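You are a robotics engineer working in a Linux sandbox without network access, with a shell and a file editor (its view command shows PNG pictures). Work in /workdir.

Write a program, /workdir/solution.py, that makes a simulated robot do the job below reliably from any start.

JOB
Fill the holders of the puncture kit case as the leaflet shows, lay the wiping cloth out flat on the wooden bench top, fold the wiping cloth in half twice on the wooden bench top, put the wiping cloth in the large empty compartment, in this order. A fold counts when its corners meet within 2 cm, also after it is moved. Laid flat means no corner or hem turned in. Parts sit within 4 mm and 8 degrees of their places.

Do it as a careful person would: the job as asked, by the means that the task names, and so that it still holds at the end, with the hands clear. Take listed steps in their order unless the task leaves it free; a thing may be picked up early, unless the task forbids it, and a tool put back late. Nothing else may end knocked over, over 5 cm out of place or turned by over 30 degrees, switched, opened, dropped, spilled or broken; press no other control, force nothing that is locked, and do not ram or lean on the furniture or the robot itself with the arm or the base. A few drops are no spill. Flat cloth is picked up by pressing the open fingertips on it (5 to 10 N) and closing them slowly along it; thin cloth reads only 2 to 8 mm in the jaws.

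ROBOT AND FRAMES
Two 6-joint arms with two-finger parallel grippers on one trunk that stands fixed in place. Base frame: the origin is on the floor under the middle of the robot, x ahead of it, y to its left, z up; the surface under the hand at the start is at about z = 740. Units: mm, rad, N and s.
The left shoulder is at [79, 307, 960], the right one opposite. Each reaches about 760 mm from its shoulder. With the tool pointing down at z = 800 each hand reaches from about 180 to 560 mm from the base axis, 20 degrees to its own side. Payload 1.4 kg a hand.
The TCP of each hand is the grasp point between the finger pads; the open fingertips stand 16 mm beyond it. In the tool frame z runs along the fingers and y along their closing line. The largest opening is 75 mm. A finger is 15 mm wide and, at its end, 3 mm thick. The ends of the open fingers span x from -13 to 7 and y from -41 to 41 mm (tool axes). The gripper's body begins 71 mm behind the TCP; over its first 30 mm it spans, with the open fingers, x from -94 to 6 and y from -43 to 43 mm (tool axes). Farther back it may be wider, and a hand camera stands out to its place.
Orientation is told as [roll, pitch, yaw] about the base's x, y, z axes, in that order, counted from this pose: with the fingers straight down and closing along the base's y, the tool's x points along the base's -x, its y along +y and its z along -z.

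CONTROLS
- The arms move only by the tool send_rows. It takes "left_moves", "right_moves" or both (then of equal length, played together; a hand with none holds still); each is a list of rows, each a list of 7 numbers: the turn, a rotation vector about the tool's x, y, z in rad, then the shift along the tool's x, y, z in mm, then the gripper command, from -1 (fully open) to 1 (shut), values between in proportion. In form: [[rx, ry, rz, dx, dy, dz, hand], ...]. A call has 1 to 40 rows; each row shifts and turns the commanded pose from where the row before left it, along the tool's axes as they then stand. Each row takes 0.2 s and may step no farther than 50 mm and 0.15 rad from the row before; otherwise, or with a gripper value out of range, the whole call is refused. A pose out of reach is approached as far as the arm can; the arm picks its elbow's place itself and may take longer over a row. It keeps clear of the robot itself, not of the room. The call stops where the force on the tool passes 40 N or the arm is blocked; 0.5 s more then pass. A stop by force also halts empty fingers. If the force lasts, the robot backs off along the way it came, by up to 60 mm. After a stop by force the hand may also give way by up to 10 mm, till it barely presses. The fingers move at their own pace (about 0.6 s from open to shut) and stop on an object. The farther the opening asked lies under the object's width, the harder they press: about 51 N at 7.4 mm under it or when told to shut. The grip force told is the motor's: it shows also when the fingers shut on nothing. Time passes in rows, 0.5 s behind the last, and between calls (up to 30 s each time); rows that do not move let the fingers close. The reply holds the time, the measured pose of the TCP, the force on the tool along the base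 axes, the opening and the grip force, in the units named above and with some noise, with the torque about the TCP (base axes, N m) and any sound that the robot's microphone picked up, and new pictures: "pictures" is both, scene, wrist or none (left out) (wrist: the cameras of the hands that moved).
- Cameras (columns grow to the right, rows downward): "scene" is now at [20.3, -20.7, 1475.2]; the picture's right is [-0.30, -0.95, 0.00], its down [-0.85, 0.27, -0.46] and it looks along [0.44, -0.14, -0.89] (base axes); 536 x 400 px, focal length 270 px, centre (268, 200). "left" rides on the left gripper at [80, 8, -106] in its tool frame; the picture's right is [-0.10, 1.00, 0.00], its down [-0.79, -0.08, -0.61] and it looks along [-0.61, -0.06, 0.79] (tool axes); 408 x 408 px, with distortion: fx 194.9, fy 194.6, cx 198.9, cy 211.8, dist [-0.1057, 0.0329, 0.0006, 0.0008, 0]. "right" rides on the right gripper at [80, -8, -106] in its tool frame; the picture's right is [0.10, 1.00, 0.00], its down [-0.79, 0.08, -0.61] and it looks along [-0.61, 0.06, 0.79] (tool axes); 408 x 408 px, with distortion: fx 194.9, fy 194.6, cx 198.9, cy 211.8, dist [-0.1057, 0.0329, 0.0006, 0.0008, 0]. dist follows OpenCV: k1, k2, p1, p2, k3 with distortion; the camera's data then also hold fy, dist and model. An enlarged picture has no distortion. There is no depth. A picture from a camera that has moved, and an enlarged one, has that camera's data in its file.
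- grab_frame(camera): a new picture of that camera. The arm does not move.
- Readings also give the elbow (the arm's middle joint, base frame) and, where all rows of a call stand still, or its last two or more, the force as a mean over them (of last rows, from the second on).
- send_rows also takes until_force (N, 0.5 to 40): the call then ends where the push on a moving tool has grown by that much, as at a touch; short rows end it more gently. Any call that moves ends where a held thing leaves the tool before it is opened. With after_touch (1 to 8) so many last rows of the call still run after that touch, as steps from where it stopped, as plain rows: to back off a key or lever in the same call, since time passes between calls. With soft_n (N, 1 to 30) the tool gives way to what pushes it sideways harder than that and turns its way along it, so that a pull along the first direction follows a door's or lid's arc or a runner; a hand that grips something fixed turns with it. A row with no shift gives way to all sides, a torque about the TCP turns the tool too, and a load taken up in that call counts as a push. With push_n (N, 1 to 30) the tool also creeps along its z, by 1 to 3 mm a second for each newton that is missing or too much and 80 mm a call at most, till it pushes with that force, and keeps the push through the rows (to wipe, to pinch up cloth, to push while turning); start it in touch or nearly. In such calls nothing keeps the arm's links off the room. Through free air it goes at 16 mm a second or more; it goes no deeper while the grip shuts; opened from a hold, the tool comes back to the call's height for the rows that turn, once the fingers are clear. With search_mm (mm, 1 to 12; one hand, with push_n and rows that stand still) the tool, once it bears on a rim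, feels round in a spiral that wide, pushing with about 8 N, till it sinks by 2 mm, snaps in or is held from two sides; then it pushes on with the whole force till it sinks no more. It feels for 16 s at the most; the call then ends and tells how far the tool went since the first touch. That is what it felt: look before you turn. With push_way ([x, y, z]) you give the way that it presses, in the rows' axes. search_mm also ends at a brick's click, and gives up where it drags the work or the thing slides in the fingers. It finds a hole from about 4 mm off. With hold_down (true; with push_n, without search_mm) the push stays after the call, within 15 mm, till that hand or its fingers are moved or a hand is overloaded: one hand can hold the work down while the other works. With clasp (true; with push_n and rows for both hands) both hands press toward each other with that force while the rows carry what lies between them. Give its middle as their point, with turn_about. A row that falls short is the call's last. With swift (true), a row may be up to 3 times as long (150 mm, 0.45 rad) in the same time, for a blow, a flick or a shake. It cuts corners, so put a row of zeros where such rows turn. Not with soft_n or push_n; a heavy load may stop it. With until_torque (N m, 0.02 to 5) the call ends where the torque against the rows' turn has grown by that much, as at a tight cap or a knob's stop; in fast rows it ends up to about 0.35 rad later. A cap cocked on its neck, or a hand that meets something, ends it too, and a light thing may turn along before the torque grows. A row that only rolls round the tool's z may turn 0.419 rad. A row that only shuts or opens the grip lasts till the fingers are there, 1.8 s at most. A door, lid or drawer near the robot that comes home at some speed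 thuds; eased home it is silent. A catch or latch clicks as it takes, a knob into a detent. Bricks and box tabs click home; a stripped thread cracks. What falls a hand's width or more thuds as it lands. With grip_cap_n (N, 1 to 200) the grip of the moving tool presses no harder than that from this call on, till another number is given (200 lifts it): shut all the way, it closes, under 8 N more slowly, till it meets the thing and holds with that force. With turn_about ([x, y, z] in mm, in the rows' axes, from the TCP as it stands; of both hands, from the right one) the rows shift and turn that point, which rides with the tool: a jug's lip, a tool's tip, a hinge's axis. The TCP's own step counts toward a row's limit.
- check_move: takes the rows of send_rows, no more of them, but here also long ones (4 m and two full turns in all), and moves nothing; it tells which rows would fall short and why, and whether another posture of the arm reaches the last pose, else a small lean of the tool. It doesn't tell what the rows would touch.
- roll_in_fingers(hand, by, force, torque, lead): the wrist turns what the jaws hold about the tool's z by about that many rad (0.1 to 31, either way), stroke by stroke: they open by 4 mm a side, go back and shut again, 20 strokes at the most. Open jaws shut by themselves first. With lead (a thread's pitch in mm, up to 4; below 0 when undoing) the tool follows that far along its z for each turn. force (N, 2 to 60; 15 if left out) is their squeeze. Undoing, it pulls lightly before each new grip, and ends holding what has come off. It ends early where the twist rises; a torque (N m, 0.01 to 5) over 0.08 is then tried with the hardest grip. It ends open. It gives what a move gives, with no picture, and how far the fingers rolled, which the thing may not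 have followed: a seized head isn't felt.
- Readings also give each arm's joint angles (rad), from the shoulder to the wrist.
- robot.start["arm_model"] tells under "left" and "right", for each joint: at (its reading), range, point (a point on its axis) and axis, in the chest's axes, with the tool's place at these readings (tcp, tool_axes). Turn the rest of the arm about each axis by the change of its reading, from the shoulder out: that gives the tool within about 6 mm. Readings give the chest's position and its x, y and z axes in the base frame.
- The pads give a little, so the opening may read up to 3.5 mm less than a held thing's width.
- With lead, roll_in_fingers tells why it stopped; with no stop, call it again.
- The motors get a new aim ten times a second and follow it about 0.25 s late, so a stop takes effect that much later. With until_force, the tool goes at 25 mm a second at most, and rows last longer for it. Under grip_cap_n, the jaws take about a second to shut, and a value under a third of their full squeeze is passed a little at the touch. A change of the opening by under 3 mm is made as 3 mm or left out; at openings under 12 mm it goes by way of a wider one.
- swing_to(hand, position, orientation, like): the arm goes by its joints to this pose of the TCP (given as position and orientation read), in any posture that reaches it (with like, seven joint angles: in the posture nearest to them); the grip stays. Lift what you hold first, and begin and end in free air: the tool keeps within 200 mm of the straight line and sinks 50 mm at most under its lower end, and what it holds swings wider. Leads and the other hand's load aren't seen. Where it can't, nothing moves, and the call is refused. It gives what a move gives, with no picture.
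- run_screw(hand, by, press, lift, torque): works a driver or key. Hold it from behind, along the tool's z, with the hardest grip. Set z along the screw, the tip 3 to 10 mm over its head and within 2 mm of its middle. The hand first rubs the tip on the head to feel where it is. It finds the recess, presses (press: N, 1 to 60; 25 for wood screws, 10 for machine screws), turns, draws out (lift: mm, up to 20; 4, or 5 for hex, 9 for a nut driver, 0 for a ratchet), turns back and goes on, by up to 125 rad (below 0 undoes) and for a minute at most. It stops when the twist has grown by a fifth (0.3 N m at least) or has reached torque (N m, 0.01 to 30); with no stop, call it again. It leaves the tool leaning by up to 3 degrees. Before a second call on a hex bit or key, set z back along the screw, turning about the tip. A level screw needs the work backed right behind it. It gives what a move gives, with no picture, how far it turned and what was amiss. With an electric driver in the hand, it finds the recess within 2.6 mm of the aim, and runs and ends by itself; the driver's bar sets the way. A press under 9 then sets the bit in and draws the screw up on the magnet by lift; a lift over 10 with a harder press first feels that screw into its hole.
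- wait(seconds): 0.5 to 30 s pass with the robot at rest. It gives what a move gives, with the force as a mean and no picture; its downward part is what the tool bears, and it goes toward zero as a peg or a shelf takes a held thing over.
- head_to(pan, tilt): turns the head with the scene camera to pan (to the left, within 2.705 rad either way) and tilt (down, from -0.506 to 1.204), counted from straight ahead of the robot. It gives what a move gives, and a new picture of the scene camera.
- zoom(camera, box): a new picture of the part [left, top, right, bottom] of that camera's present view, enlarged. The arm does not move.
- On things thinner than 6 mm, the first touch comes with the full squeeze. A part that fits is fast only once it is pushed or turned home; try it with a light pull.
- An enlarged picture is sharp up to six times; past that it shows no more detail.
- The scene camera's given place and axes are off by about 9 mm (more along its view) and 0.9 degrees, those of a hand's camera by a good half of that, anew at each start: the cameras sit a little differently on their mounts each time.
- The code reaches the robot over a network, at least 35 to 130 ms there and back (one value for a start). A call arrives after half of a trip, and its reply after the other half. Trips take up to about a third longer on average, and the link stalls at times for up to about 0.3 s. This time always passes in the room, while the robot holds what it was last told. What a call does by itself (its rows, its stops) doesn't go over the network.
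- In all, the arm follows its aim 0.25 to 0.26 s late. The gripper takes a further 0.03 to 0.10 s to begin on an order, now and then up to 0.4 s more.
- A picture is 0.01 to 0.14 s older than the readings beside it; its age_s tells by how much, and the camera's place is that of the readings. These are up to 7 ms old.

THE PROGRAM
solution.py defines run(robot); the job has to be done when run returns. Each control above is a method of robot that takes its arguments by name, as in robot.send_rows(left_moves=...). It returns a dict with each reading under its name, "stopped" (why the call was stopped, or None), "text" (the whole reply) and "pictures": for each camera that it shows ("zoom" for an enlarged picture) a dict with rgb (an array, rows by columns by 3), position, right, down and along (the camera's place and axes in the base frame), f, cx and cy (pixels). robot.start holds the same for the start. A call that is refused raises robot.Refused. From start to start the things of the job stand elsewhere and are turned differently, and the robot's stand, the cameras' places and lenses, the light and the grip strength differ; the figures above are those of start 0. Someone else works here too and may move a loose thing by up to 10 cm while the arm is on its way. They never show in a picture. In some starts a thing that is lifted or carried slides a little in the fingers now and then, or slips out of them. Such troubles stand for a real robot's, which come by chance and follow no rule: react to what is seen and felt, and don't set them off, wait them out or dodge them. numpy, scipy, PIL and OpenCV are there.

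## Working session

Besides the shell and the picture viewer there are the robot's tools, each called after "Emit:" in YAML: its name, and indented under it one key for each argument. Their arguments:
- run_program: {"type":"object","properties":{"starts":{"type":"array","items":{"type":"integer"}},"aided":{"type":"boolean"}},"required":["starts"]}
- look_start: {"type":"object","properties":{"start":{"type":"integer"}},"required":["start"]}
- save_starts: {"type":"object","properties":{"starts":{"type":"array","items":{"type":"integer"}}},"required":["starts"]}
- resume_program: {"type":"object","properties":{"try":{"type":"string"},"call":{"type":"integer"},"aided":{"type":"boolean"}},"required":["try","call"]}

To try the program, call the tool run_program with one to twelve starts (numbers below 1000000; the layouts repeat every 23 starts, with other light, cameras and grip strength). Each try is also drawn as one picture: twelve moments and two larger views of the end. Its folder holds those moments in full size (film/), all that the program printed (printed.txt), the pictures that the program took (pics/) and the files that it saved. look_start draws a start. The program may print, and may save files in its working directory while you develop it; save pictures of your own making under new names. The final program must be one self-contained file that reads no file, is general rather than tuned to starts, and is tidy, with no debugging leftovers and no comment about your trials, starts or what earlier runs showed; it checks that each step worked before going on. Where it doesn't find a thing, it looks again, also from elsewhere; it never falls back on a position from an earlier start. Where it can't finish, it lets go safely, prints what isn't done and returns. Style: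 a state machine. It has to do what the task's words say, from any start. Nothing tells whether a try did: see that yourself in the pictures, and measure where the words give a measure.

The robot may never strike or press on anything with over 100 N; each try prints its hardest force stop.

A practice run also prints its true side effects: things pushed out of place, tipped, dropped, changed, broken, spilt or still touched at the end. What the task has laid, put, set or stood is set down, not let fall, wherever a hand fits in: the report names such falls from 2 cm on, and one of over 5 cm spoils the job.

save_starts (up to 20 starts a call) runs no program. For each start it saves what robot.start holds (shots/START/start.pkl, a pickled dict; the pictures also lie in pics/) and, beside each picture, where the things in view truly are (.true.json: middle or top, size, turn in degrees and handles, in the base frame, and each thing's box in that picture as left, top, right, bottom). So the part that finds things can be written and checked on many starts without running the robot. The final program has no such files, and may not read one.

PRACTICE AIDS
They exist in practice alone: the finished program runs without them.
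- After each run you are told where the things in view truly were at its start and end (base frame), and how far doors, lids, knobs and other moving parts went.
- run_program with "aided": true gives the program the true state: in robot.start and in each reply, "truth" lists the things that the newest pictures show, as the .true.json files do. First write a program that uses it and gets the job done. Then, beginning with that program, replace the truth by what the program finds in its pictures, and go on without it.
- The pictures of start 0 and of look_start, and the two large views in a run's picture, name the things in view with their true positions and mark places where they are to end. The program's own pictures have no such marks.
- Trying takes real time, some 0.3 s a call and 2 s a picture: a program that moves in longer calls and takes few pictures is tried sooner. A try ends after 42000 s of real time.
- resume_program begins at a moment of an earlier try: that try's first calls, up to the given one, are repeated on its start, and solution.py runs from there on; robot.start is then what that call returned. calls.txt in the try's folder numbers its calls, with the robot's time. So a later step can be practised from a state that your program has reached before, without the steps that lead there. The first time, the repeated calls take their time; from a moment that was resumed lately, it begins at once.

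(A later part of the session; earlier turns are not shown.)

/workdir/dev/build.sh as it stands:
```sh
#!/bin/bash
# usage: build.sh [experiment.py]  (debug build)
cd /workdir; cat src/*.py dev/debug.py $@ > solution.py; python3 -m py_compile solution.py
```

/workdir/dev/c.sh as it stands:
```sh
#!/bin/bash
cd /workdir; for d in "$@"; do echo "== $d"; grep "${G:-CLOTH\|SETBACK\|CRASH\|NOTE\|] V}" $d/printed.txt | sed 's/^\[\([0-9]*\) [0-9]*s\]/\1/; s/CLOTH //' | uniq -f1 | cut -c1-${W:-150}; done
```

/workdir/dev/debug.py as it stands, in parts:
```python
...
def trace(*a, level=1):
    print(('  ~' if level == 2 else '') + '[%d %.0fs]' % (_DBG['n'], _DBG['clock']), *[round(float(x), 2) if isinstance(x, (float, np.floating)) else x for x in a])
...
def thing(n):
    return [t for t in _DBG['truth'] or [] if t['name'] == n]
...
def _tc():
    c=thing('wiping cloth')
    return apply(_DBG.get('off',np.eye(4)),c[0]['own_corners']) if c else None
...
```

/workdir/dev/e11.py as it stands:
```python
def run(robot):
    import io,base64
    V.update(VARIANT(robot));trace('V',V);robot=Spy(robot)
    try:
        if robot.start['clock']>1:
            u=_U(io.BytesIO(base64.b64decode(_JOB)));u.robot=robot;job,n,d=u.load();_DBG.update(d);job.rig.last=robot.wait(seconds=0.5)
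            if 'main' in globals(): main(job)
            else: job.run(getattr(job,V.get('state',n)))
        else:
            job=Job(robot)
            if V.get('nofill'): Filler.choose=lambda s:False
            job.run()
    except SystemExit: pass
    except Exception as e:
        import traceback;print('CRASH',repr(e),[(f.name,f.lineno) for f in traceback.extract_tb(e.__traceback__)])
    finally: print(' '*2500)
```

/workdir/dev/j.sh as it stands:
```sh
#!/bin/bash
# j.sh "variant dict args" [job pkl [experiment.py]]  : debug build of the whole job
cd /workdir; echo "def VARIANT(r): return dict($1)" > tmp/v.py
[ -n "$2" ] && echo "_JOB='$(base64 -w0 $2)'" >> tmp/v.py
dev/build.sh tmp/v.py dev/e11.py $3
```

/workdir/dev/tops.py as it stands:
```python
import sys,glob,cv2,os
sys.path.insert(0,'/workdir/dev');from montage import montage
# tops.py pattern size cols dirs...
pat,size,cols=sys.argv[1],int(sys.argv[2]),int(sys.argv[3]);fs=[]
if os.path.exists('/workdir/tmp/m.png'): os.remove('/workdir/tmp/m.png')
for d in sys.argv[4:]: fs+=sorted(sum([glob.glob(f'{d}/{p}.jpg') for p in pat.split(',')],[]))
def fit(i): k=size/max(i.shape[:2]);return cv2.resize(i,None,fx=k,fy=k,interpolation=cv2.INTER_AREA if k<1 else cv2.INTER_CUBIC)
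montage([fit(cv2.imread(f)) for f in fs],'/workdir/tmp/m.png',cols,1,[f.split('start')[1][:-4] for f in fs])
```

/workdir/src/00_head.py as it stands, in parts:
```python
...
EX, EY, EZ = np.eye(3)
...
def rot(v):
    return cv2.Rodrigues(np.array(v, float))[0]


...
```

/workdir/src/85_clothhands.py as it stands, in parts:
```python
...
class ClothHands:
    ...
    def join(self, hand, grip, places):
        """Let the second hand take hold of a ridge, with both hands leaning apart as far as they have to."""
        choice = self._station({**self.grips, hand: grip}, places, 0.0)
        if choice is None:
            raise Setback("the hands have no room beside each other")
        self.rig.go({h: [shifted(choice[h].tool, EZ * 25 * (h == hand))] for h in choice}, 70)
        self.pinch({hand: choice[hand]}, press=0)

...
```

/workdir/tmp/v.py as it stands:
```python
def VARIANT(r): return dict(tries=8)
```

```bash
cd /workdir; W=130 G='CLOTH\|SETBACK\|CRASH\|NOTE' dev/c.sh runs/067* | grep -v "held thing"; python3 dev/tops.py '*top' 180 10 runs/067*
```

```text
== runs/067_start0
434 SETBACK the case was not found
437 25 u 14.9 0.31 top 61 
453 43 u 11.6 0.57 top 40 
479 72 u 1.0 0.96 top 12 501 -127 3|498 -399 1|237 -402 12|238 -140 1
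479 smooth [75.    0.66 -0.  ]
491 74 u 1.1 0.96 top 12 561 -121 3|558 -393 1|296 -398 12|291 -132 1
491 smooth [74.99  0.92 -0.  ]
504 74 u 1.1 0.98 top 12 630 -119 3|625 -392 1|363 -394 12|360 -128 1
531 73 u 0.7 0.97 top 12 506 -124 3|500 -397 1|235 -397 8|235 -132 1
550 NOTE send_rows {'left hand out of reach, approached as far as the arm can': "row 14 (row 14: the arm would meet the robot's bo
551 NOTE send_rows {'left hand out of reach, approached as far as the arm can': "row 1 (row 1: the arm would meet the robot's body
559 38 u 11.0 0.51 top 15 218 -260 1|482 -342 4|477 -360 8|220 -262 3
595 26 u 14.6 0.34 top 37 284 -100 1|361 -137 5|312 -267 1|292 -243 1
595 gap 169 [[-66, 63, -1], [-66, -23, 3], [72, -35, -1], [59, -5, -1]]
624 25 u 14.8 0.31 top 40 504 -133 22|550 -127 5|429 -203 5|435 -187 9
624 gap 143 [[-30, 24, 12], [-76, 20, -5], [58, -29, -5], [49, -15, -1]]
== runs/067_start11
378 23 u 15.4 0.28 top 55 
394 40 u 10.4 0.51 top 45 
420 68 u 3.4 0.91 top 28 500 62 2|480 -202 1|257 -175 1|227 67 3
420 smooth [74.82 -5.14  0.  ]
432 74 u 1.8 0.97 top 19 556 61 2|523 -202 1|270 -178 2|283 77 3
432 smooth [ 2.45 46.28 -0.  ]
447 73 u 1.5 0.97 top 20 560 94 2|529 -172 1|277 -151 7|287 113 2
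478 67 u 2.5 0.89 top 23 579 75 2|560 -186 10|327 -174 7|344 95 3
478 smooth [-74.88   4.19   0.  ]
491 74 u 1.1 0.99 top 13 555 76 3|528 -189 1|267 -168 7|286 101 3
517 37 u 11.2 0.50 top 18 215 -50 1|474 -144 6|469 -146 7|217 -59 5
548 24 u 15.1 0.31 top 36 291 38 1|375 70 6|302 -16 5|309 -76 2
548 gap 162 [[2, 45, -2], [-85, 21, 2], [26, -7, 2], [56, -59, -2]]
576 SETBACK the case was not found
579 24 u 15.0 0.32 top 42 586 20 7|653 -2 5|528 14 13|477 -26 5
579 gap 178 [[16, 27, 0], [-16, 91, -2], [17, -31, 6], [-16, -87, -2]]
== runs/067_start13
81 SETBACK the tyre lever does not sit in its holder
458 SETBACK the spoke key does not sit in its holder
567 26 u 14.5 0.32 top 54 
584 44 u 11.0 0.57 top 39 
609 72 u 1.3 0.95 top 16 458 33 3|498 -234 1|244 -276 13|201 -16 2
609 smooth [74.   12.19 -0.  ]
623 73 u 1.1 0.97 top 13 510 42 3|547 -227 1|289 -264 13|243 -4 2
623 smooth [74.06 11.81 -0.  ]
636 73 u 1.3 0.97 top 13 564 52 3|602 -216 1|343 -253 13|298 6 2
656 NOTE send_rows {'right hand out of reach, approached as far as the arm can': "row 1 (row 1: the arm can't take that pose from 
671 62 u 4.0 0.82 top 22 
702 72 u 1.4 0.95 top 26 498 -1 1|483 -277 1|237 -249 26|226 -2 2
702 smooth [74.91 -3.58  0.  ]
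715 73 u 1.4 0.98 top 23 554 -4 1|534 -281 1|280 -244 23|283 4 2
715 smooth [ 0.98 36.86 -0.  ]
== runs/067_start14
148 SETBACK the tyre lever does not sit in its holder
467 SETBACK the glue bottle is not where it was seen
== runs/067_start3
384 23 u 15.3 0.31 top 52 
400 42 u 9.9 0.55 top 44 
429 63 u 3.7 0.84 top 22 
462 66 u 2.9 0.86 top 26 562 137 14|580 -124 4|352 -150 5|338 121 2
462 smooth [-74.86  -4.62   0.  ]
474 73 u 1.1 0.96 top 15 536 132 5|557 -137 6|289 -151 3|279 115 3
474 smooth [-74.91  -3.73   0.  ]
487 73 u 1.1 0.97 top 15 470 129 5|492 -140 6|224 -152 3|214 114 3
512 70 u 1.9 0.94 top 17 495 139 4|495 -135 6|250 -127 1|226 133 1
512 smooth [75.    0.57 -0.  ]
524 74 u 0.9 0.96 top 14 560 145 4|564 -130 5|303 -128 2|291 137 1
553 37 u 11.3 0.48 top 24 225 -60 1|492 -137 1|486 -141 4|227 -67 3
589 21 u 16.0 0.27 top 27 296 -51 5|298 -54 5|321 -84 18|302 -63 9
589 gap 43 [[-6, 13, -4], [-5, 10, -4], [10, -25, 9], [1, 2, 0]]
623 SETBACK the case was not found
626 21 u 15.9 0.29 top 23 496 113 9|485 113 10|453 88 19|488 104 13
626 gap 50 [[-12, 12, -4], [-2, 10, -3], [21, -24, 6], [-7, 2, 0]]
== runs/067_start4
236 SETBACK the case is not where it was seen
294 SETBACK the patch tin does not sit in its holder
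318 SETBACK the case is not where it was seen
331 SETBACK there is no way to grip the patch tin
414 SETBACK the patch tin does not sit in its holder
584 25 u 14.9 0.32 top 49 
600 40 u 11.4 0.52 top 32 
624 59 u 6.3 0.78 top 20 
657 71 u 1.8 0.91 top 25 543 138 1|579 -126 2|362 -192 1|293 76 1
657 smooth [-72.59 -18.86   0.  ]
669 75 u 0.9 0.98 top 10 491 127 1|564 -129 1|301 -205 1|233 62 1
697 39 u 10.6 0.52 top 15 226 -52 4|486 -140 10|512 -120 1|240 -68 6
727 SETBACK the fingers did not get hold of the cloth
== runs/067_start5
344 SETBACK the case is not where it was seen
412 21 u 16.1 0.28 top 52 
427 44 u 11.1 0.59 top 38 
451 69 u 2.0 0.92 top 21 497 -3 3|494 -273 1|260 -289 1|229 -21 2
451 smooth [75.   0.7 -0. ]
463 73 u 0.9 0.96 top 12 564 1 3|560 -267 1|303 -278 3|291 -7 2
466 73 u 1.0 0.96 top 12 564 1 3|560 -267 1|303 -278 3|291 -7 2
491 37 u 11.2 0.50 top 20 228 -126 1|494 -198 6|492 -212 5|232 -129 3
522 21 u 16.0 0.28 top 27 292 -121 1|310 -119 1|317 -149 4|300 -135 3
522 gap 38 [[-3, 16, -1], [-13, 1, -1], [10, -19, 2], [6, 2, 1]]
553 SETBACK the case was not found
556 22 u 15.6 0.28 top 29 490 -61 8|484 -63 5|457 -82 6|484 -72 12
556 gap 39 [[-12, 7, 0], [-6, 6, -3], [23, -9, -2], [-5, -3, 4]]
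== runs/067_start7
347 SETBACK the case is not where it was seen
410 24 u 15.0 0.33 top 42 
433 48 u 10.9 0.63 top 30 
460 68 u 2.3 0.89 top 26 498 16 2|484 -219 5|231 -250 10|226 22 2
460 smooth [ 1.39 48.29 -0.  ]
472 73 u 1.3 0.97 top 13 503 53 3|488 -205 1|223 -212 2|230 60 2
472 smooth [ 0.32 11.27 -0.  ]
486 73 u 1.3 0.97 top 13 503 53 3|488 -205 1|223 -212 2|230 60 2
510 71 u 1.4 0.94 top 14 495 43 3|498 -225 1|227 -229 1|238 38 2
510 smooth [75.    0.69 -0.  ]
522 75 u 0.7 0.98 top 9 560 50 3|558 -219 1|286 -225 1|285 44 2
551 38 u 11.1 0.50 top 17 227 -72 1|471 -140 1|492 -158 1|230 -82 3
585 21 u 16.0 0.28 top 29 292 -62 3|300 -58 1|316 -106 3|298 -81 4
585 gap 51 [[-10, 15, 0], [-16, 9, -2], [21, -25, 0], [5, 1, 1]]
620 SETBACK the case was not found
623 21 u 15.9 0.28 top 29 514 -12 10|515 -14 5|473 -37 6|503 -20 13
623 gap 48 [[-13, 8, 2], [-14, 6, -4], [29, -14, -2], [-2, 0, 4]]
```

View /workdir/tmp/m.png

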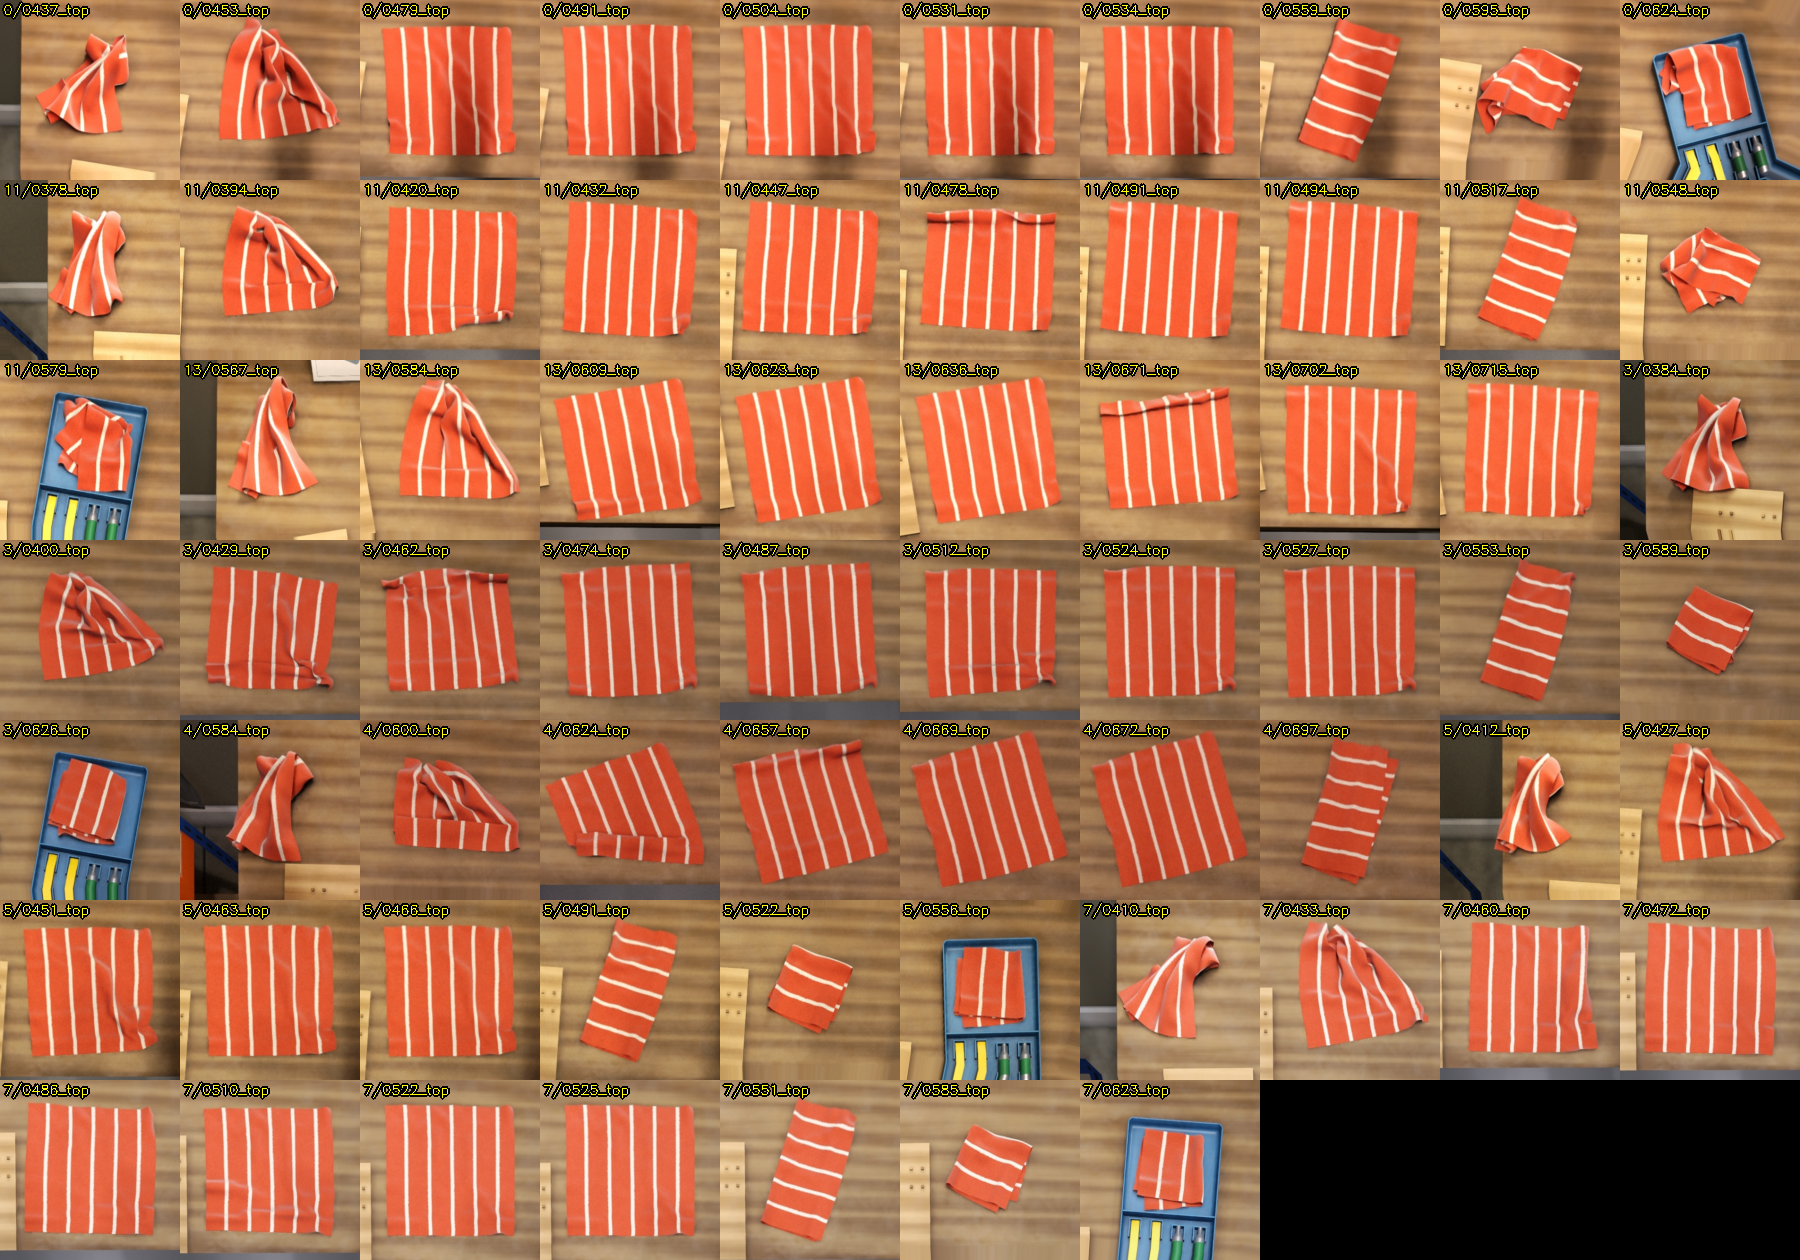

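```bash
cd /workdir && for s in 0 11 3 4 5 7; do echo -n "$s: "; sed -n '/STATE fold_twice/,/STATE stow/p' runs/067_start$s/printed.txt | grep "\] pinch\|\] hem\|shift_in" | sed 's/^\[[0-9]* [0-9]*s\]//' | tr '\n' ';' | cut -c1-330; echo; done; ls runs/067_start5/*jfold*; tail -4 runs/067_start14/printed.txt | cut -c1-200; dev/j.sh "pics=1,stop='stow'" runs/067_start5/*jfold_twice.pkl; cat >> dev/debug.py <<'E'
def tc(rig,tag,cam='right'):
    rig.robot.grab_frame(camera=cam);trace('CLOTH',tag,'|'.join('%d %d %d'%tuple(p) for p in (_tc()-[0,0,740])@rot(EZ*np.radians(-20))),thing('wiping cloth')[0]['top_z'])
E
```

```text
0:  shift_in [ 0.23 -2.17  0.25 -2.95] 1.62; shift_in [ 1.38 -0.35  0.04 -1.34] 0.56; pinch left -1.89 0.72 1.8; hem -4.44; hem apart 109.89; pinch right -1.89 -0.1 7.2;

11:  shift_in [-1.62 -2.25 -0.2  -1.17] 1.61; shift_in [-0.54 -1.91  0.21 -0.22] 1.07; pinch left -1.91 0.8 3.6; hem -15.25; hem apart 102.62; pinch right 1.23 0.46 1.9;

3:  shift_in [-2.79 -8.15 -0.38  0.47] 1.7; shift_in [-1.1  -1.46  0.18 -0.43] 1.06; pinch left -1.87 0.72 3.8; hem -15.88; hem apart 97.64; pinch right 1.27 0.36 3.1;

4:  shift_in [ 0.85 -4.95 -0.65 -0.15] 2.69; shift_in [-1.05 -1.21  0.29 -0.99] 0.74; pinch left -1.85 0.64 2.9; hem -13.88; hem apart 102.72; pinch right 1.3 0.36 0.0; pinch right 1.3 0.36 0.0;

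5:  shift_in [-0.29 -4.11  0.1  -1.8 ] 1.35; shift_in [ 0.65 -0.46  0.25 -1.  ] 0.69; pinch left -1.85 0.72 2.8; hem -11.6; hem apart 100.16; pinch right 1.29 0.36 3.4;

7:  shift_in [-0.8  -3.12 -0.37 -1.86] 1.29; shift_in [ 1.02 -0.6   0.38 -0.61] 0.72; pinch left -1.83 0.64 2.5; hem -12.15; hem apart 102.24; pinch right 1.31 0.26 2.9;

runs/067_start5/0463_jfold_once.pkl
runs/067_start5/0486_jfold_twice.pkl
  ~[670 1150s] lag left [-0.2  -0.07 -0.29 -0.78  0.45  0.24] [ 0.1 -0.5  1.2] [] None
  ~[671 1150s] fits glue bottle [0.25 0.32]
[671 1150s] SETBACK the glue bottle is not where it was seen
                                                                                                                                                                                                        
```

```bash
cd /workdir && wc -l src/*.py && cat src/85_clothhands.py
```

```text
   104 src/00_head.py
   134 src/10_arm.py
   214 src/20_view.py
   138 src/30_case.py
    42 src/35_board.py
   235 src/40_parts.py
   164 src/50_cloth.py
    69 src/55_layout.py
   132 src/60_calib.py
   250 src/70_rig.py
   113 src/80_job.py
   114 src/82_planner.py
   363 src/83_filler.py
   194 src/85_clothhands.py
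   190 src/87_clothwork.py
   108 src/90_machine.py
  2564 total


Grip = namedtuple("Grip", "cost tool yaw tilt")


class ClothHands:
    """Pinches the cloth with one hand or both, carries it and lays it down."""
    PRESS = 8.5

    def __init__(self, rig):
        self.rig, self.grips, self.room = rig, {}, 12

    def holds(self, hand):
        return hand in self.grips and 1.0 < self.rig.width(hand) < 16

    # Postures

    def _reaches(self, hand, T):
        return reach_margin(hand, T) > -0.1 and self.rig.margin(hand, T, 15) > 0.08

    def _choices(self, options):
        """Choices of a grip for each hand with which the arms stay apart, the best first."""
        for grips in sorted(product(*options.values()), key=lambda grips: sum(grip.cost for grip in grips)):
            choice = dict(zip(options, grips))
            tools = [choice[hand].tool for hand in HANDS if hand in choice]
            readings = map(self.rig.calibration.reading_for, HANDS, tools)
            if len(tools) == 1 or arms_gap(*tools) > self.room and arms_gap(*readings) > self.room + 2:
                yield choice

    def _pinching(self, hand, place, across, freedom, most):
        for off, flip, tilt in product(np.unique(np.linspace(-freedom, freedom, 7)), (-1, 1), np.arange(-min(most, 0.48), most + 0.01, 0.08)):
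            yaw = wrap(heading(across) + off + flip * np.pi / 2)
            T = tips_pose(place, yaw, tilt)
            if self._reaches(hand, T) and self._reaches(hand, shifted(T, EZ * 30)):
                yield Grip(abs(off) + 3 * tilt ** 2 + 0.1 * abs(wrap(yaw - bearing(hand, place))), T, yaw, tilt)

    def _holding(self, hand, grip, place, turn):
        """Postures with the fingertips at a place; they cost the more, the more they lean from how they pinched."""
        tilts = grip.tilt + np.arange(-0.3, 0.9, 0.1)
        for tilt in tilts[(tilts > -0.52) & (tilts < min(0.8 + (place[2] - BENCH_Z) / 200, 1.2))]:
            for sway in sorted(np.arange(-1.0, 1.05, 0.1), key=abs):
                T = tips_pose(place, grip.yaw + turn, tilt, sway)
                if self._reaches(hand, T):
                    yield Grip(2 * (tilt - grip.tilt) ** 2 + sway ** 2, T, grip.yaw + turn, tilt)
                    break

    def _station(self, grips, places, turn):
        return next(self._choices({hand: list(self._holding(hand, grips[hand], place, turn))
                                   for hand, place in places.items()}), None)

    def plan(self, places, across, freedom=0.0, stations=(), upright=None):
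        """The best grips at places that close about along a direction and can be taken through stations, or None."""
        options = {hand: list(self._pinching(hand, place, across, freedom, 0.16 if hand == upright else 0.8))
                   for hand, place in places.items()}
        for self.room in (12,) if upright else (40, 12):
            tried = Counter()
            for grips in self._choices(options):
                facing = tuple(level(grip.yaw) @ np.cross(EZ, across) > 0 for grip in grips.values())
                tried[facing] += 1
                if tried[facing] in (1, 4, 12) and all(self._station(grips, *station) for station in stations):
                    return grips
        return None

    # Moves

    def hover(self, cloth, grips, opening=40.0, sight=70):
        """Bring the open fingers over their grips; gives these as the hands' own cameras place them."""
        rig = self.rig
        if grips is None:
            raise Setback("the cloth is out of reach")
        rig.jaws.update(dict.fromkeys(grips, opening))
        rise = max(28, *(BENCH_Z + 140 - apply(grip.tool, CAMERA)[2] for grip in grips.values()))
        self._approach({hand: shifted(grip.tool, EZ * rise) for hand, grip in grips.items()})
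        sighted = {}
        for hand, grip in grips.items():
            shift = cloth.shift_in(rig.look(hand), at_height(apply(grip.tool, TIPS), cloth.grid[0, 0, 2]), sight)
            if shift is None:
                raise Setback("the cloth is not where it was seen")
            sighted[hand] = grip._replace(tool=shifted(grip.tool, shift))
        return sighted

    def _press(self, tools, force):
        """Set the fingertips down at poses, with a force or none; gives the poses that the hands then aim at."""
        rig = self.rig
        rig.go({hand: [shifted(T, EZ * 9)] for hand, T in tools.items()}, 70)
        for hand, T in tools.items():
            rig.ease(hand, shifted(T, EZ * 7 * (force > 0)), 1.5 if force else 0.8)
        aims = {hand: pressing(hand, T, force) if force else rig.aimed(hand) for hand, T in tools.items()}
        rig.go({hand: [T] for hand, T in aims.items()}, 50, rest=1, loaded=True)
        for hand in tools: trace_hand(rig, hand)
        return aims

    def _slide(self, tools, force):
        """Take pressing fingertips to other poses; the cloth's top layer goes along."""
        aims = {hand: pressing(hand, T, force) for hand, T in tools.items()}
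        self.rig.move({hand: [T] for hand, T in aims.items()}, 50, rest=1, loaded=True)
        return aims

    def stroke(self, grips, way):
        """Draw the cloth over the bench under the fingertips, which leaves no crease in it."""
        self._press({hand: grip.tool for hand, grip in grips.items()}, 4.0)
        self._slide({hand: shifted(grip.tool, way) for hand, grip in grips.items()}, 4.0)
        self.rig.move({hand: [shifted(self.rig.at(hand), EZ * rise) for rise in (3, 25)] for hand in grips}, 70)

    def pinch(self, grips, press=PRESS, draw=None):
        """Shut the fingers and lift them a little. Flat cloth has to be pressed on for that; a ridge does not.

        Where other layers may lie under the place, it is first drawn off them.
        """
        rig, tools = self.rig, {hand: grip.tool for hand, grip in grips.items()}
        openings = dict(rig.jaws)
        for force in (press, 1.6 * press):
            rig.jaws.update({hand: openings[hand] for hand in tools})
            aims = self._press(tools, force)
            if draw is not None:
                tools, draw = {hand: shifted(T, draw) for hand, T in tools.items()}, None
                aims = self._slide(tools, force)
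            rig.work_jaws(0.0, aims, grip_cap_n=200)
            rig.move({hand: [shifted(T, EZ * 8)] for hand, T in tools.items()}, 70)
            self.grips.update(grips)
            for hand in tools: trace("pinch", hand, grips[hand].yaw, grips[hand].tilt, rig.width(hand))
            tools = {hand: T for hand, T in tools.items() if not self.holds(hand)}
            if not tools:
                return
        raise Setback("the fingers did not get hold of the cloth")

    def join(self, hand, grip, places):
        """Let the second hand take hold of a ridge, with both hands leaning apart as far as they have to."""
        choice = self._station({**self.grips, hand: grip}, places, 0.0)
        if choice is None:
            raise Setback("the hands have no room beside each other")
        self.rig.go({h: [shifted(choice[h].tool, EZ * 25 * (h == hand))] for h in choice}, 70)
        self.pinch({hand: choice[hand]}, press=0)

    def _approach(self, targets):
        """Bring hands to poses; two come in from the sides."""
        middle = np.mean([T[:3, 3] for T in targets.values()], 0)
        for hand, T in targets.items():
            out = (T[:3, 3] - middle) * [1, 1, 0]
            self.rig.travel(hand, self._aside(hand, T, unit(out) * max(130 - np.linalg.norm(out), 0)), BENCH_Z + 90)
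        self.rig.move({hand: [T] for hand, T in targets.items()}, rest=1)

    def _aside(self, hand, T, way):
        return self.rig.raised(hand, shifted(T, way), T[2, 3] + 25)

    def carry(self, stations, speed=100.0):
        """Take the held places through stations: a point for each hand, and how far the hands have turned."""
        choices = [self._station(self.grips, *station) for station in stations]
        if None in choices:
            raise Setback("the cloth cannot be taken there")
        while choices:
            paths = {hand: [choice[hand].tool for choice in choices] for hand in self.grips}
            stopped = self.rig.move(paths, speed, loaded=len(paths) > 1)
            if not all(self.holds(hand) for hand in paths):
                raise Setback("the cloth slipped from the fingers")
            misses = sum(np.linalg.norm(np.array(path) - self.rig.at(hand), axis=(1, 2)) for hand, path in paths.items())
            choices = choices[misses.argmin() + 1:] if stopped else []

    def set_down(self, toward):
        """Lower whatever is still held, drawing it out toward a place, and let go."""
        empty = [hand for hand in self.grips if not self.holds(hand)]
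        for hand in empty:
            del self.grips[hand]
            self.rig.set_jaws(hand, 44.0)
            self.rig.park(hand)
        tips = {hand: apply(self.rig.at(hand), TIPS) for hand in self.grips}
        if tips:
            way = toward - np.mean(list(tips.values()), 0)
            for share in np.array([1, 0.5, 0]) * min(-way[2] / 120, 1):
                station = {hand: at_height(tip + way * share, BENCH_Z + 10) for hand, tip in tips.items()}, 0.0
                if self._station(self.grips, *station):
                    self.carry([station])
                    break
            self.let_go(0 * way)

    def let_go(self, onward, opening=44.0, smooth=False):
        """Open the fingers and rise. To smooth the pinched place out, upright fingers press on it as they open."""
        rig = self.rig
        tools = {hand: rig.at(hand) for hand in self.grips}
        starts, ends, aims = dict(tools), {}, {}
        for hand, T in tools.items():
            if smooth and abs(T[2, 1]) < 0.15:
                T = shifted(T, EZ * (BENCH_Z + 2 + 5.5 * abs(T[2, 0]) - apply(T, TIPS)[2]))
                ends[hand] = shifted(T, onward * opening / 2)
                starts[hand], aims[hand] = (pressing(hand, held, V.get("unpress", 6.0)) for held in (T, ends[hand]))
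            else:
                aims[hand] = ends[hand] = shifted(T, onward * 8 + EZ * abs(T[2, 1]) * opening / 2)
        rig.move({hand: [T] for hand, T in starts.items()}, 50, loaded=True)
        rig.work_jaws(opening, aims)
        for hand in tools: trace_hand(rig, hand)
        self.grips = {}
        middle = np.mean([T[:3, 3] for T in ends.values()], 0)
        rig.move({hand: [T, shifted(T, EZ * 22), self._aside(hand, shifted(T, EZ * 22), unit(T[:3, 3] - middle) * 60)]
                  for hand, T in ends.items()}, 80)
```

```bash
cd /workdir && cat src/87_clothwork.py && cat src/90_machine.py
```

```text
class ClothWork:
    """Spreads, folds and stows the cloth, on the free strip of bench beside the parts board."""
    FIRST_WAY, SECOND_WAY = level(np.radians(70)), level(np.radians(-20))  # which way the creases come to face

    def __init__(self, rig, board):
        self.rig, self.hands, self.board = rig, ClothHands(rig), board
        self.y = min(0.0, apply(board, rectangle(BOARD_HALF))[:, 1].min() - CLOTH_SIDE / 2 - 35)
        self.folding_place = np.array([375, min(self.y + 43, -40), BENCH_Z])
        self.lays = self.strokes = self.sense = 0

    def point(self, x, aside, height):
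        return np.array([x, self.y + aside, BENCH_Z + height])

    def look(self):
        self.rig.park(*HANDS)
        for pan, tilt in HEAD_POSES:
            covered = spot_cloth(self.rig.turn_head(pan, tilt))
            if covered is not None:
                cloth = ClothMap(self.rig.zoom_on(covered[::5], 75), covered.mean(0))
                if cloth.area > 8000:
                    trace_cloth(cloth)
                    return cloth
        raise Setback("the cloth was not found")

    def off_board(self, points):
        """How far points are from the parts board."""
        return outside(self.board, BOARD_HALF, points).min()

    # Spreading

    def spread(self):
        """One step toward a flat cloth; True once it is flat."""
        cloth = self.look()
        if cloth.unevenness < V.get("even", 1) + 0.08 * max(self.lays - 1, 0) and self.off_board(cloth.outline) > 0:
            return True
        if cloth.area > 0.84 * CLOTH_SIDE ** 2 and self.strokes < 2:
            self.strokes += 1
            self._smooth(cloth)
            return False
        hems = [hem for hem in cloth.hems() if hem.flaws < 3]
        trace("hems", [(round(h.flaws, 1), round(h.outward[0], 1)) for h in hems])
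        hems.sort(key=lambda hem: hem.flaws + (0.15 + 0.4 * self.sense) * hem.outward[0] + 1.5 * hem.outward[1] ** 4)
        if not any(self._lay(cloth, hem) for hem in hems[:3]):
            self._pull(cloth)
        return False

    def _smooth(self, cloth):
        """Draw the cloth away from its most uneven side, which then trails flat."""
        def roughness(k):
            before, side, after = (cloth.sides[(k + step) % 4] for step in (-1, 0, 1))
            drawn_in = CLOTH_SIDE - min(before.length, after.length)
            return side.sag + drawn_in + 10 * self.sense * side.outward[0] - 6 * side.turns.sum()

        side = cloth.sides[max(range(4), key=roughness) - 2]
        way = side.outward * min(75, self.off_board(side.points + side.outward * 75) + 70)
        end = side.middle - side.outward * 22 + way
        plans = [self.hands.plan({hand: end}, side.along, 0.3) for hand in HANDS]
        grips = min(filter(None, plans), key=lambda grips: sum(grip.cost for grip in grips.values()), default=None)
        trace("CLOTH smooth", way)
        if grips:
            grips = {hand: grip._replace(tool=shifted(grip.tool, -way)) for hand, grip in grips.items()}
            self.hands.stroke(self.hands.hover(cloth, grips, 60.0, 150), way)

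    def _pull(self, cloth):
        """Drag the cloth by one corner, so that a hem trails straight behind it."""
        way, self.sense, self.strokes = level(-0.75 * np.pi), 0, 0
        for corner in sorted(cloth.corners, key=lambda k: -cloth.outline[k] @ way - 25 * min(cloth.turns[k], 1.4)):
            tip = cloth.outline[corner]
            outward = unit(tip - cloth.points[np.linalg.norm(cloth.points - tip, axis=1) < 45].mean(0))
            place = cloth.hold_near(tip, outward, V.get("deep0", 24))
            place[2] += (BOARD_TOP - BENCH_Z) * (self.off_board(place) < 12)
            plans = []
            for hand in HANDS:
                trail = self._trailing(hand, place)
                grips = self.hands.plan({hand: place}, outward, 1.2, trail)
                if grips:
                    plans.append((grips[hand].cost + trail[-1][0][hand][1] / 100, grips, trail))
            if plans:
                _, grips, trail = min(plans, key=itemgetter(0))
                self.hands.pinch(self.hands.hover(cloth, grips))
                self.hands.carry(trail)
                self.hands.let_go(-EY, smooth=V.get("smooth0", True))
                return
        raise Setback("no corner of the cloth is within reach")

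    def _trailing(self, hand, start):
        """Stations that draw the cloth out behind a corner; where there is no run-up, it is first lifted back."""
        goal = self.point(370, -125, 0)
        goal[1] = max(goal[1], ARM_BASE[hand][1] - 540)
        high = V.get('high', 45)
        path = [start + (goal - start) * 0.15 + EZ * high, start + (goal - start) * 0.5 + EZ * high, goal + EZ * 20, goal + EZ * 8]
        if np.linalg.norm(goal - start) < 200:
            path[:1] = [goal + [40, 100, 200], goal + [60, 270, 280], goal + [40, 200, 120]]
        return [({hand: point}, 0.0) for point in path]

    def _lay(self, cloth, hem):
        """Hang the cloth up by the ends of a hem and draw it out over the bench, if the hands can do that."""
        places = {hand: cloth.hold_near(hem.end_for(hand), hem.outward, V.get("deep1", 28), V.get("side1", 24)) for hand in HANDS}
        sense, draw = np.sign(hem.outward[0]), hem.outward * 15
        facing = np.cross(unit(places["left"] - places["right"]), EZ) * sense
        slack = 2 - 0.8 * np.clip(CLOTH_SIDE - 6 - hem.length, 0, 25)
        stations = self._draping({hand: place + draw for hand, place in places.items()}, facing, CLOTH_SIDE - 42,
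                                 self.point(400 + 120 * sense, 0, 0), EX * sense, slack, 60, ((18, 24), (0, 6)))
        if self.off_board(list(places.values())) < 30 or np.linalg.norm(places["left"] - places["right"]) < 120:
            return False
        grips = self.hands.plan(places, hem.outward, 0.3, [stations[2], stations[-2]])
        if grips:
            self.lays, self.strokes, self.sense = self.lays + 1, 0, sense
            self.hands.pinch(self.hands.hover(cloth, grips), draw=draw)
            self._drape(stations)
            self.hands.let_go(EX * sense, smooth=V.get("smooth1", True))
        return bool(grips)

    @staticmethod
    def _draping(places, facing, length, end, onward, slack=2, slide=55, ending=((0, 8),)):
        """Stations that hang so long a cloth up from some places, turn it to face onward, and draw it out to an end."""
        start, turn = np.mean(list(places.values()), 0), wrap(heading(onward) - heading(facing))
        top = end - onward * (length + slide) + EZ * (length + 30)
        rising = [(start + EZ * length * 0.5, 0), (at_height((2 * start + top) / 3, top[2]), turn / 3), (top, turn)]
        slope = [(-length * rest - slide * lag, length * rest + 8) for rest, lag in ((1, 0.85), (0.85, 0.4), (0.5, 0.15), (0.15, 0))]
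        sinking = [(end + onward * ahead + EZ * height, turn) for ahead, height in (*slope, *ending)]
        offsets = {hand: place - start - unit(place - start) * slack / 2 for hand, place in places.items()}
        return [({hand: middle + rot(EZ * turned) @ offset for hand, offset in offsets.items()}, turned)
                for middle, turned in rising + sinking]

    def _drape(self, stations):
        self.hands.carry(stations[:3])
        self.rig.robot.wait(seconds=1.0)
        trace_hang(self.rig)
        self.hands.carry(stations[3:])

    # Folding

    def _halving(self, cloth, across, insets, onward, slack=2):
        """Places on the line that halves the cloth, and the stations that lay it down doubled around a middle."""
        right, left = sorted(cloth.midline(across), key=itemgetter(1))
        along = unit(left - right)
        places = {"left": left - along * insets[0], "right": right + along * insets[1]}
        length = CLOTH_SIDE / 2 - 18
        return places, along, self._draping(places, np.cross(along, EZ), length, self.folding_place + onward * (length - CLOTH_SIDE / 4), onward, slack)

    def fold_once(self):
        """Lift the cloth by the line that halves it, so that its halves hang together, and lay it down."""
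        cloth, onward = self.look(), self.FIRST_WAY
        places, along, stations = self._halving(cloth, EX, (15, 15), onward)
        grips = self.hands.plan(places, np.cross(EZ, along), 0.0, stations[2::5])
        self.hands.pinch(self.hands.hover(cloth, grips, sight=180))
        self._drape(stations)
        self.hands.let_go(onward)

    def fold_twice(self):
        """As the first fold. A pinch on flat cloth takes one layer only, so the left hand draws at the crease
        until both layers rise in a ridge, and the right hand takes the other end of that."""
        rig, cloth, onward, draw = self.rig, self.look(), self.SECOND_WAY, V.get("draw", 40)
        places, along, stations = self._halving(cloth, onward, (-4, 10), onward, V.get("slack", 22))
        grips = self.hands.hover(cloth, self.hands.plan(places, np.cross(EZ, along), 0.0, stations[2::5], "right"), V.get("open2", 44), 180)
        left, right = shifted(grips["left"].tool, -along * 25), grips["right"].tool
        rig.go({"right": [shifted(right, EZ * 35 - along * 35)]})
        self.hands.pinch({"left": grips["left"]._replace(tool=left)})
        right = shifted(right, along * (draw - 25))
        rig.go({"left": [shifted(left, along * draw + EZ * V.get("lift", 10))], "right": [shifted(right, EZ * 35)]}, 50, rest=1)
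        tips = apply(right, TIPS)
        hem = ClothMap(rig.look("right"), tips, 70).reach_from(tips, -along)
        trace("hem", hem)
        if hem is None:
            raise Setback("the cloth's hem was not seen")
        places = {"left": apply(rig.at("left"), TIPS), "right": tips + along * (V.get("inset3", 12) - hem) + EZ * V.get("z3", 3)}
        trace("hem apart", np.linalg.norm(places["left"] - places["right"]))
        self.hands.join("right", grips["right"], places)
        self._drape(stations)
        self.hands.let_go(onward)

    def stow(self):
        """Draw the folded cloth by its closed corner over the case's wall and along the compartment's diagonal."""
        cloth, hand = self.look(), "right"
        crease = cloth.side_facing(self.SECOND_WAY)
        case = self.rig.calibration.case()
        middle, into = apply(case, [COMPARTMENT_X, 0, CASE_FLOOR]), -case[:3, 1] * np.sign(case[1, 1])
        held, way = crease.points[-18] - crease.outward * 22 + EZ * 6, unit(case[:3, 0] + into)
        diagonal = unit(crease.outward + crease.along)
        turn, gate = -(heading(diagonal) - heading(way)) % -(2 * np.pi), middle - way * 135
        out = held + crease.outward * 45
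        path = [(out + EZ * 12, -0.6), ((out + gate) / 2 - way * 30 + EZ * 25, min(turn, -1.5) * 0.8), (gate - way * 30 + EZ * 50, turn),
                (middle + EZ * 50, turn), (middle + way * V.get("end3", 75) + EZ * 22, turn), (middle + way * V.get("end3", 75) + EZ * 10, turn)]
        stations = [({hand: point}, turned) for point, turned in path]
        self.hands.pinch(self.hands.hover(cloth, self.hands.plan({hand: held}, crease.outward, 0.0, stations), 44, 150), press=0)
        self.hands.carry(stations, 80)
        self.hands.let_go(0 * way, 30)


class Job:
    """The state machine. A state is a method that does a step, checks it and gives the next state."""
    PATIENCE = 12  # setbacks that a state may have
    STEPS = ("filling the holders", "laying the cloth flat", "the first fold", "the second fold", "stowing the cloth")

    def __init__(self, robot):
        self.rig = Rig(robot)
        self.bench = Bench(self.rig)
        self.filler = Filler(self.rig, self.bench)
        self.cloth = self.home = None
        self.uncalibrated = list(HANDS)
        self.done = 0  # of the steps
        self.visits, self.setbacks = Counter(), Counter()

    def run(self, state=None):
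        state = state or self.find_case
        while state is not None:
            trace_state(self, state)
            self.visits[state.__name__] += 1
            try:
                state = state()
            except (Setback, self.rig.robot.Refused) as setback:
                trace("SETBACK", setback)
                state = self.recover(state)

    def recover(self, state):
        """Put down what is held; gives the state to go on with, or None once this one has failed too often."""
        self.setbacks[state.__name__] += 1
        for _ in range(3):
            try:
                self.filler.put_back()
                if self.cloth:
                    self.cloth.hands.set_down(self.cloth.point(370, -100, 0))
                break
            except (Setback, self.rig.robot.Refused) as setback:
                trace("SETBACK again", setback)
        if self.setbacks[state.__name__] > self.PATIENCE:
            return None
        return {self.calibrate: self.find_case, self.pick: self.survey, self.place: self.survey,
                self.fold_once: self.spread, self.fold_twice: None, self.stow: None}.get(state, state)

    # The states

    def find_case(self):
        self.rig.park(*HANDS)
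        self.bench.find_case()
        self.bench.sight_case("scene", self.bench.view_holders())
        return self.calibrate

    def calibrate(self):
        while self.uncalibrated:
            self.bench.calibrate(self.uncalibrated[0])
            self.rig.park(self.uncalibrated.pop(0))
        return self.survey

    def survey(self):
        self.filler.survey()
        if not self.filler.choose():
            self.done = 1
            return self.make_room
        lack = 265 - apply(self.rig.calibration.case(), [[RING_X, y, 0] for y, _ in RINGS])[:, 0].min()
        if lack > 35:
            self._slide(self.rig.calibration.case()[:3, 3] + EX * lack)
            return self.survey
        return self.pick

    def _slide(self, goal):
        if self.home is None:
            self.home = self.rig.calibration.case()[:3, 3]
        self.bench.slide_case(goal)

    def pick(self):
        self.filler.pick()
        return self.place

    def place(self):
        self.filler.place()
        return self.survey

    def make_room(self):
        self.cloth = ClothWork(self.rig, self.filler.layout.board)
        self._slide([400, self.cloth.y - 380 - 150 * abs(self.rig.calibration.case()[1, 0])])
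        return self.spread

    def spread(self):
        if self.cloth.spread():
            self.done = 2
            return self.fold_once
        return self.spread if self.visits["spread"] < V.get("tries", 30) else None

    def fold_once(self):
        self.cloth.fold_once()
        return self.fold_twice

    def fold_twice(self):
        self.cloth.fold_twice()
        return self.stow

    def stow(self):
        self.cloth.stow()
        return self.restore

    def restore(self):
        self.bench.slide_case(self.home)
        self.rig.park(*HANDS)
        trace_end(self)
```

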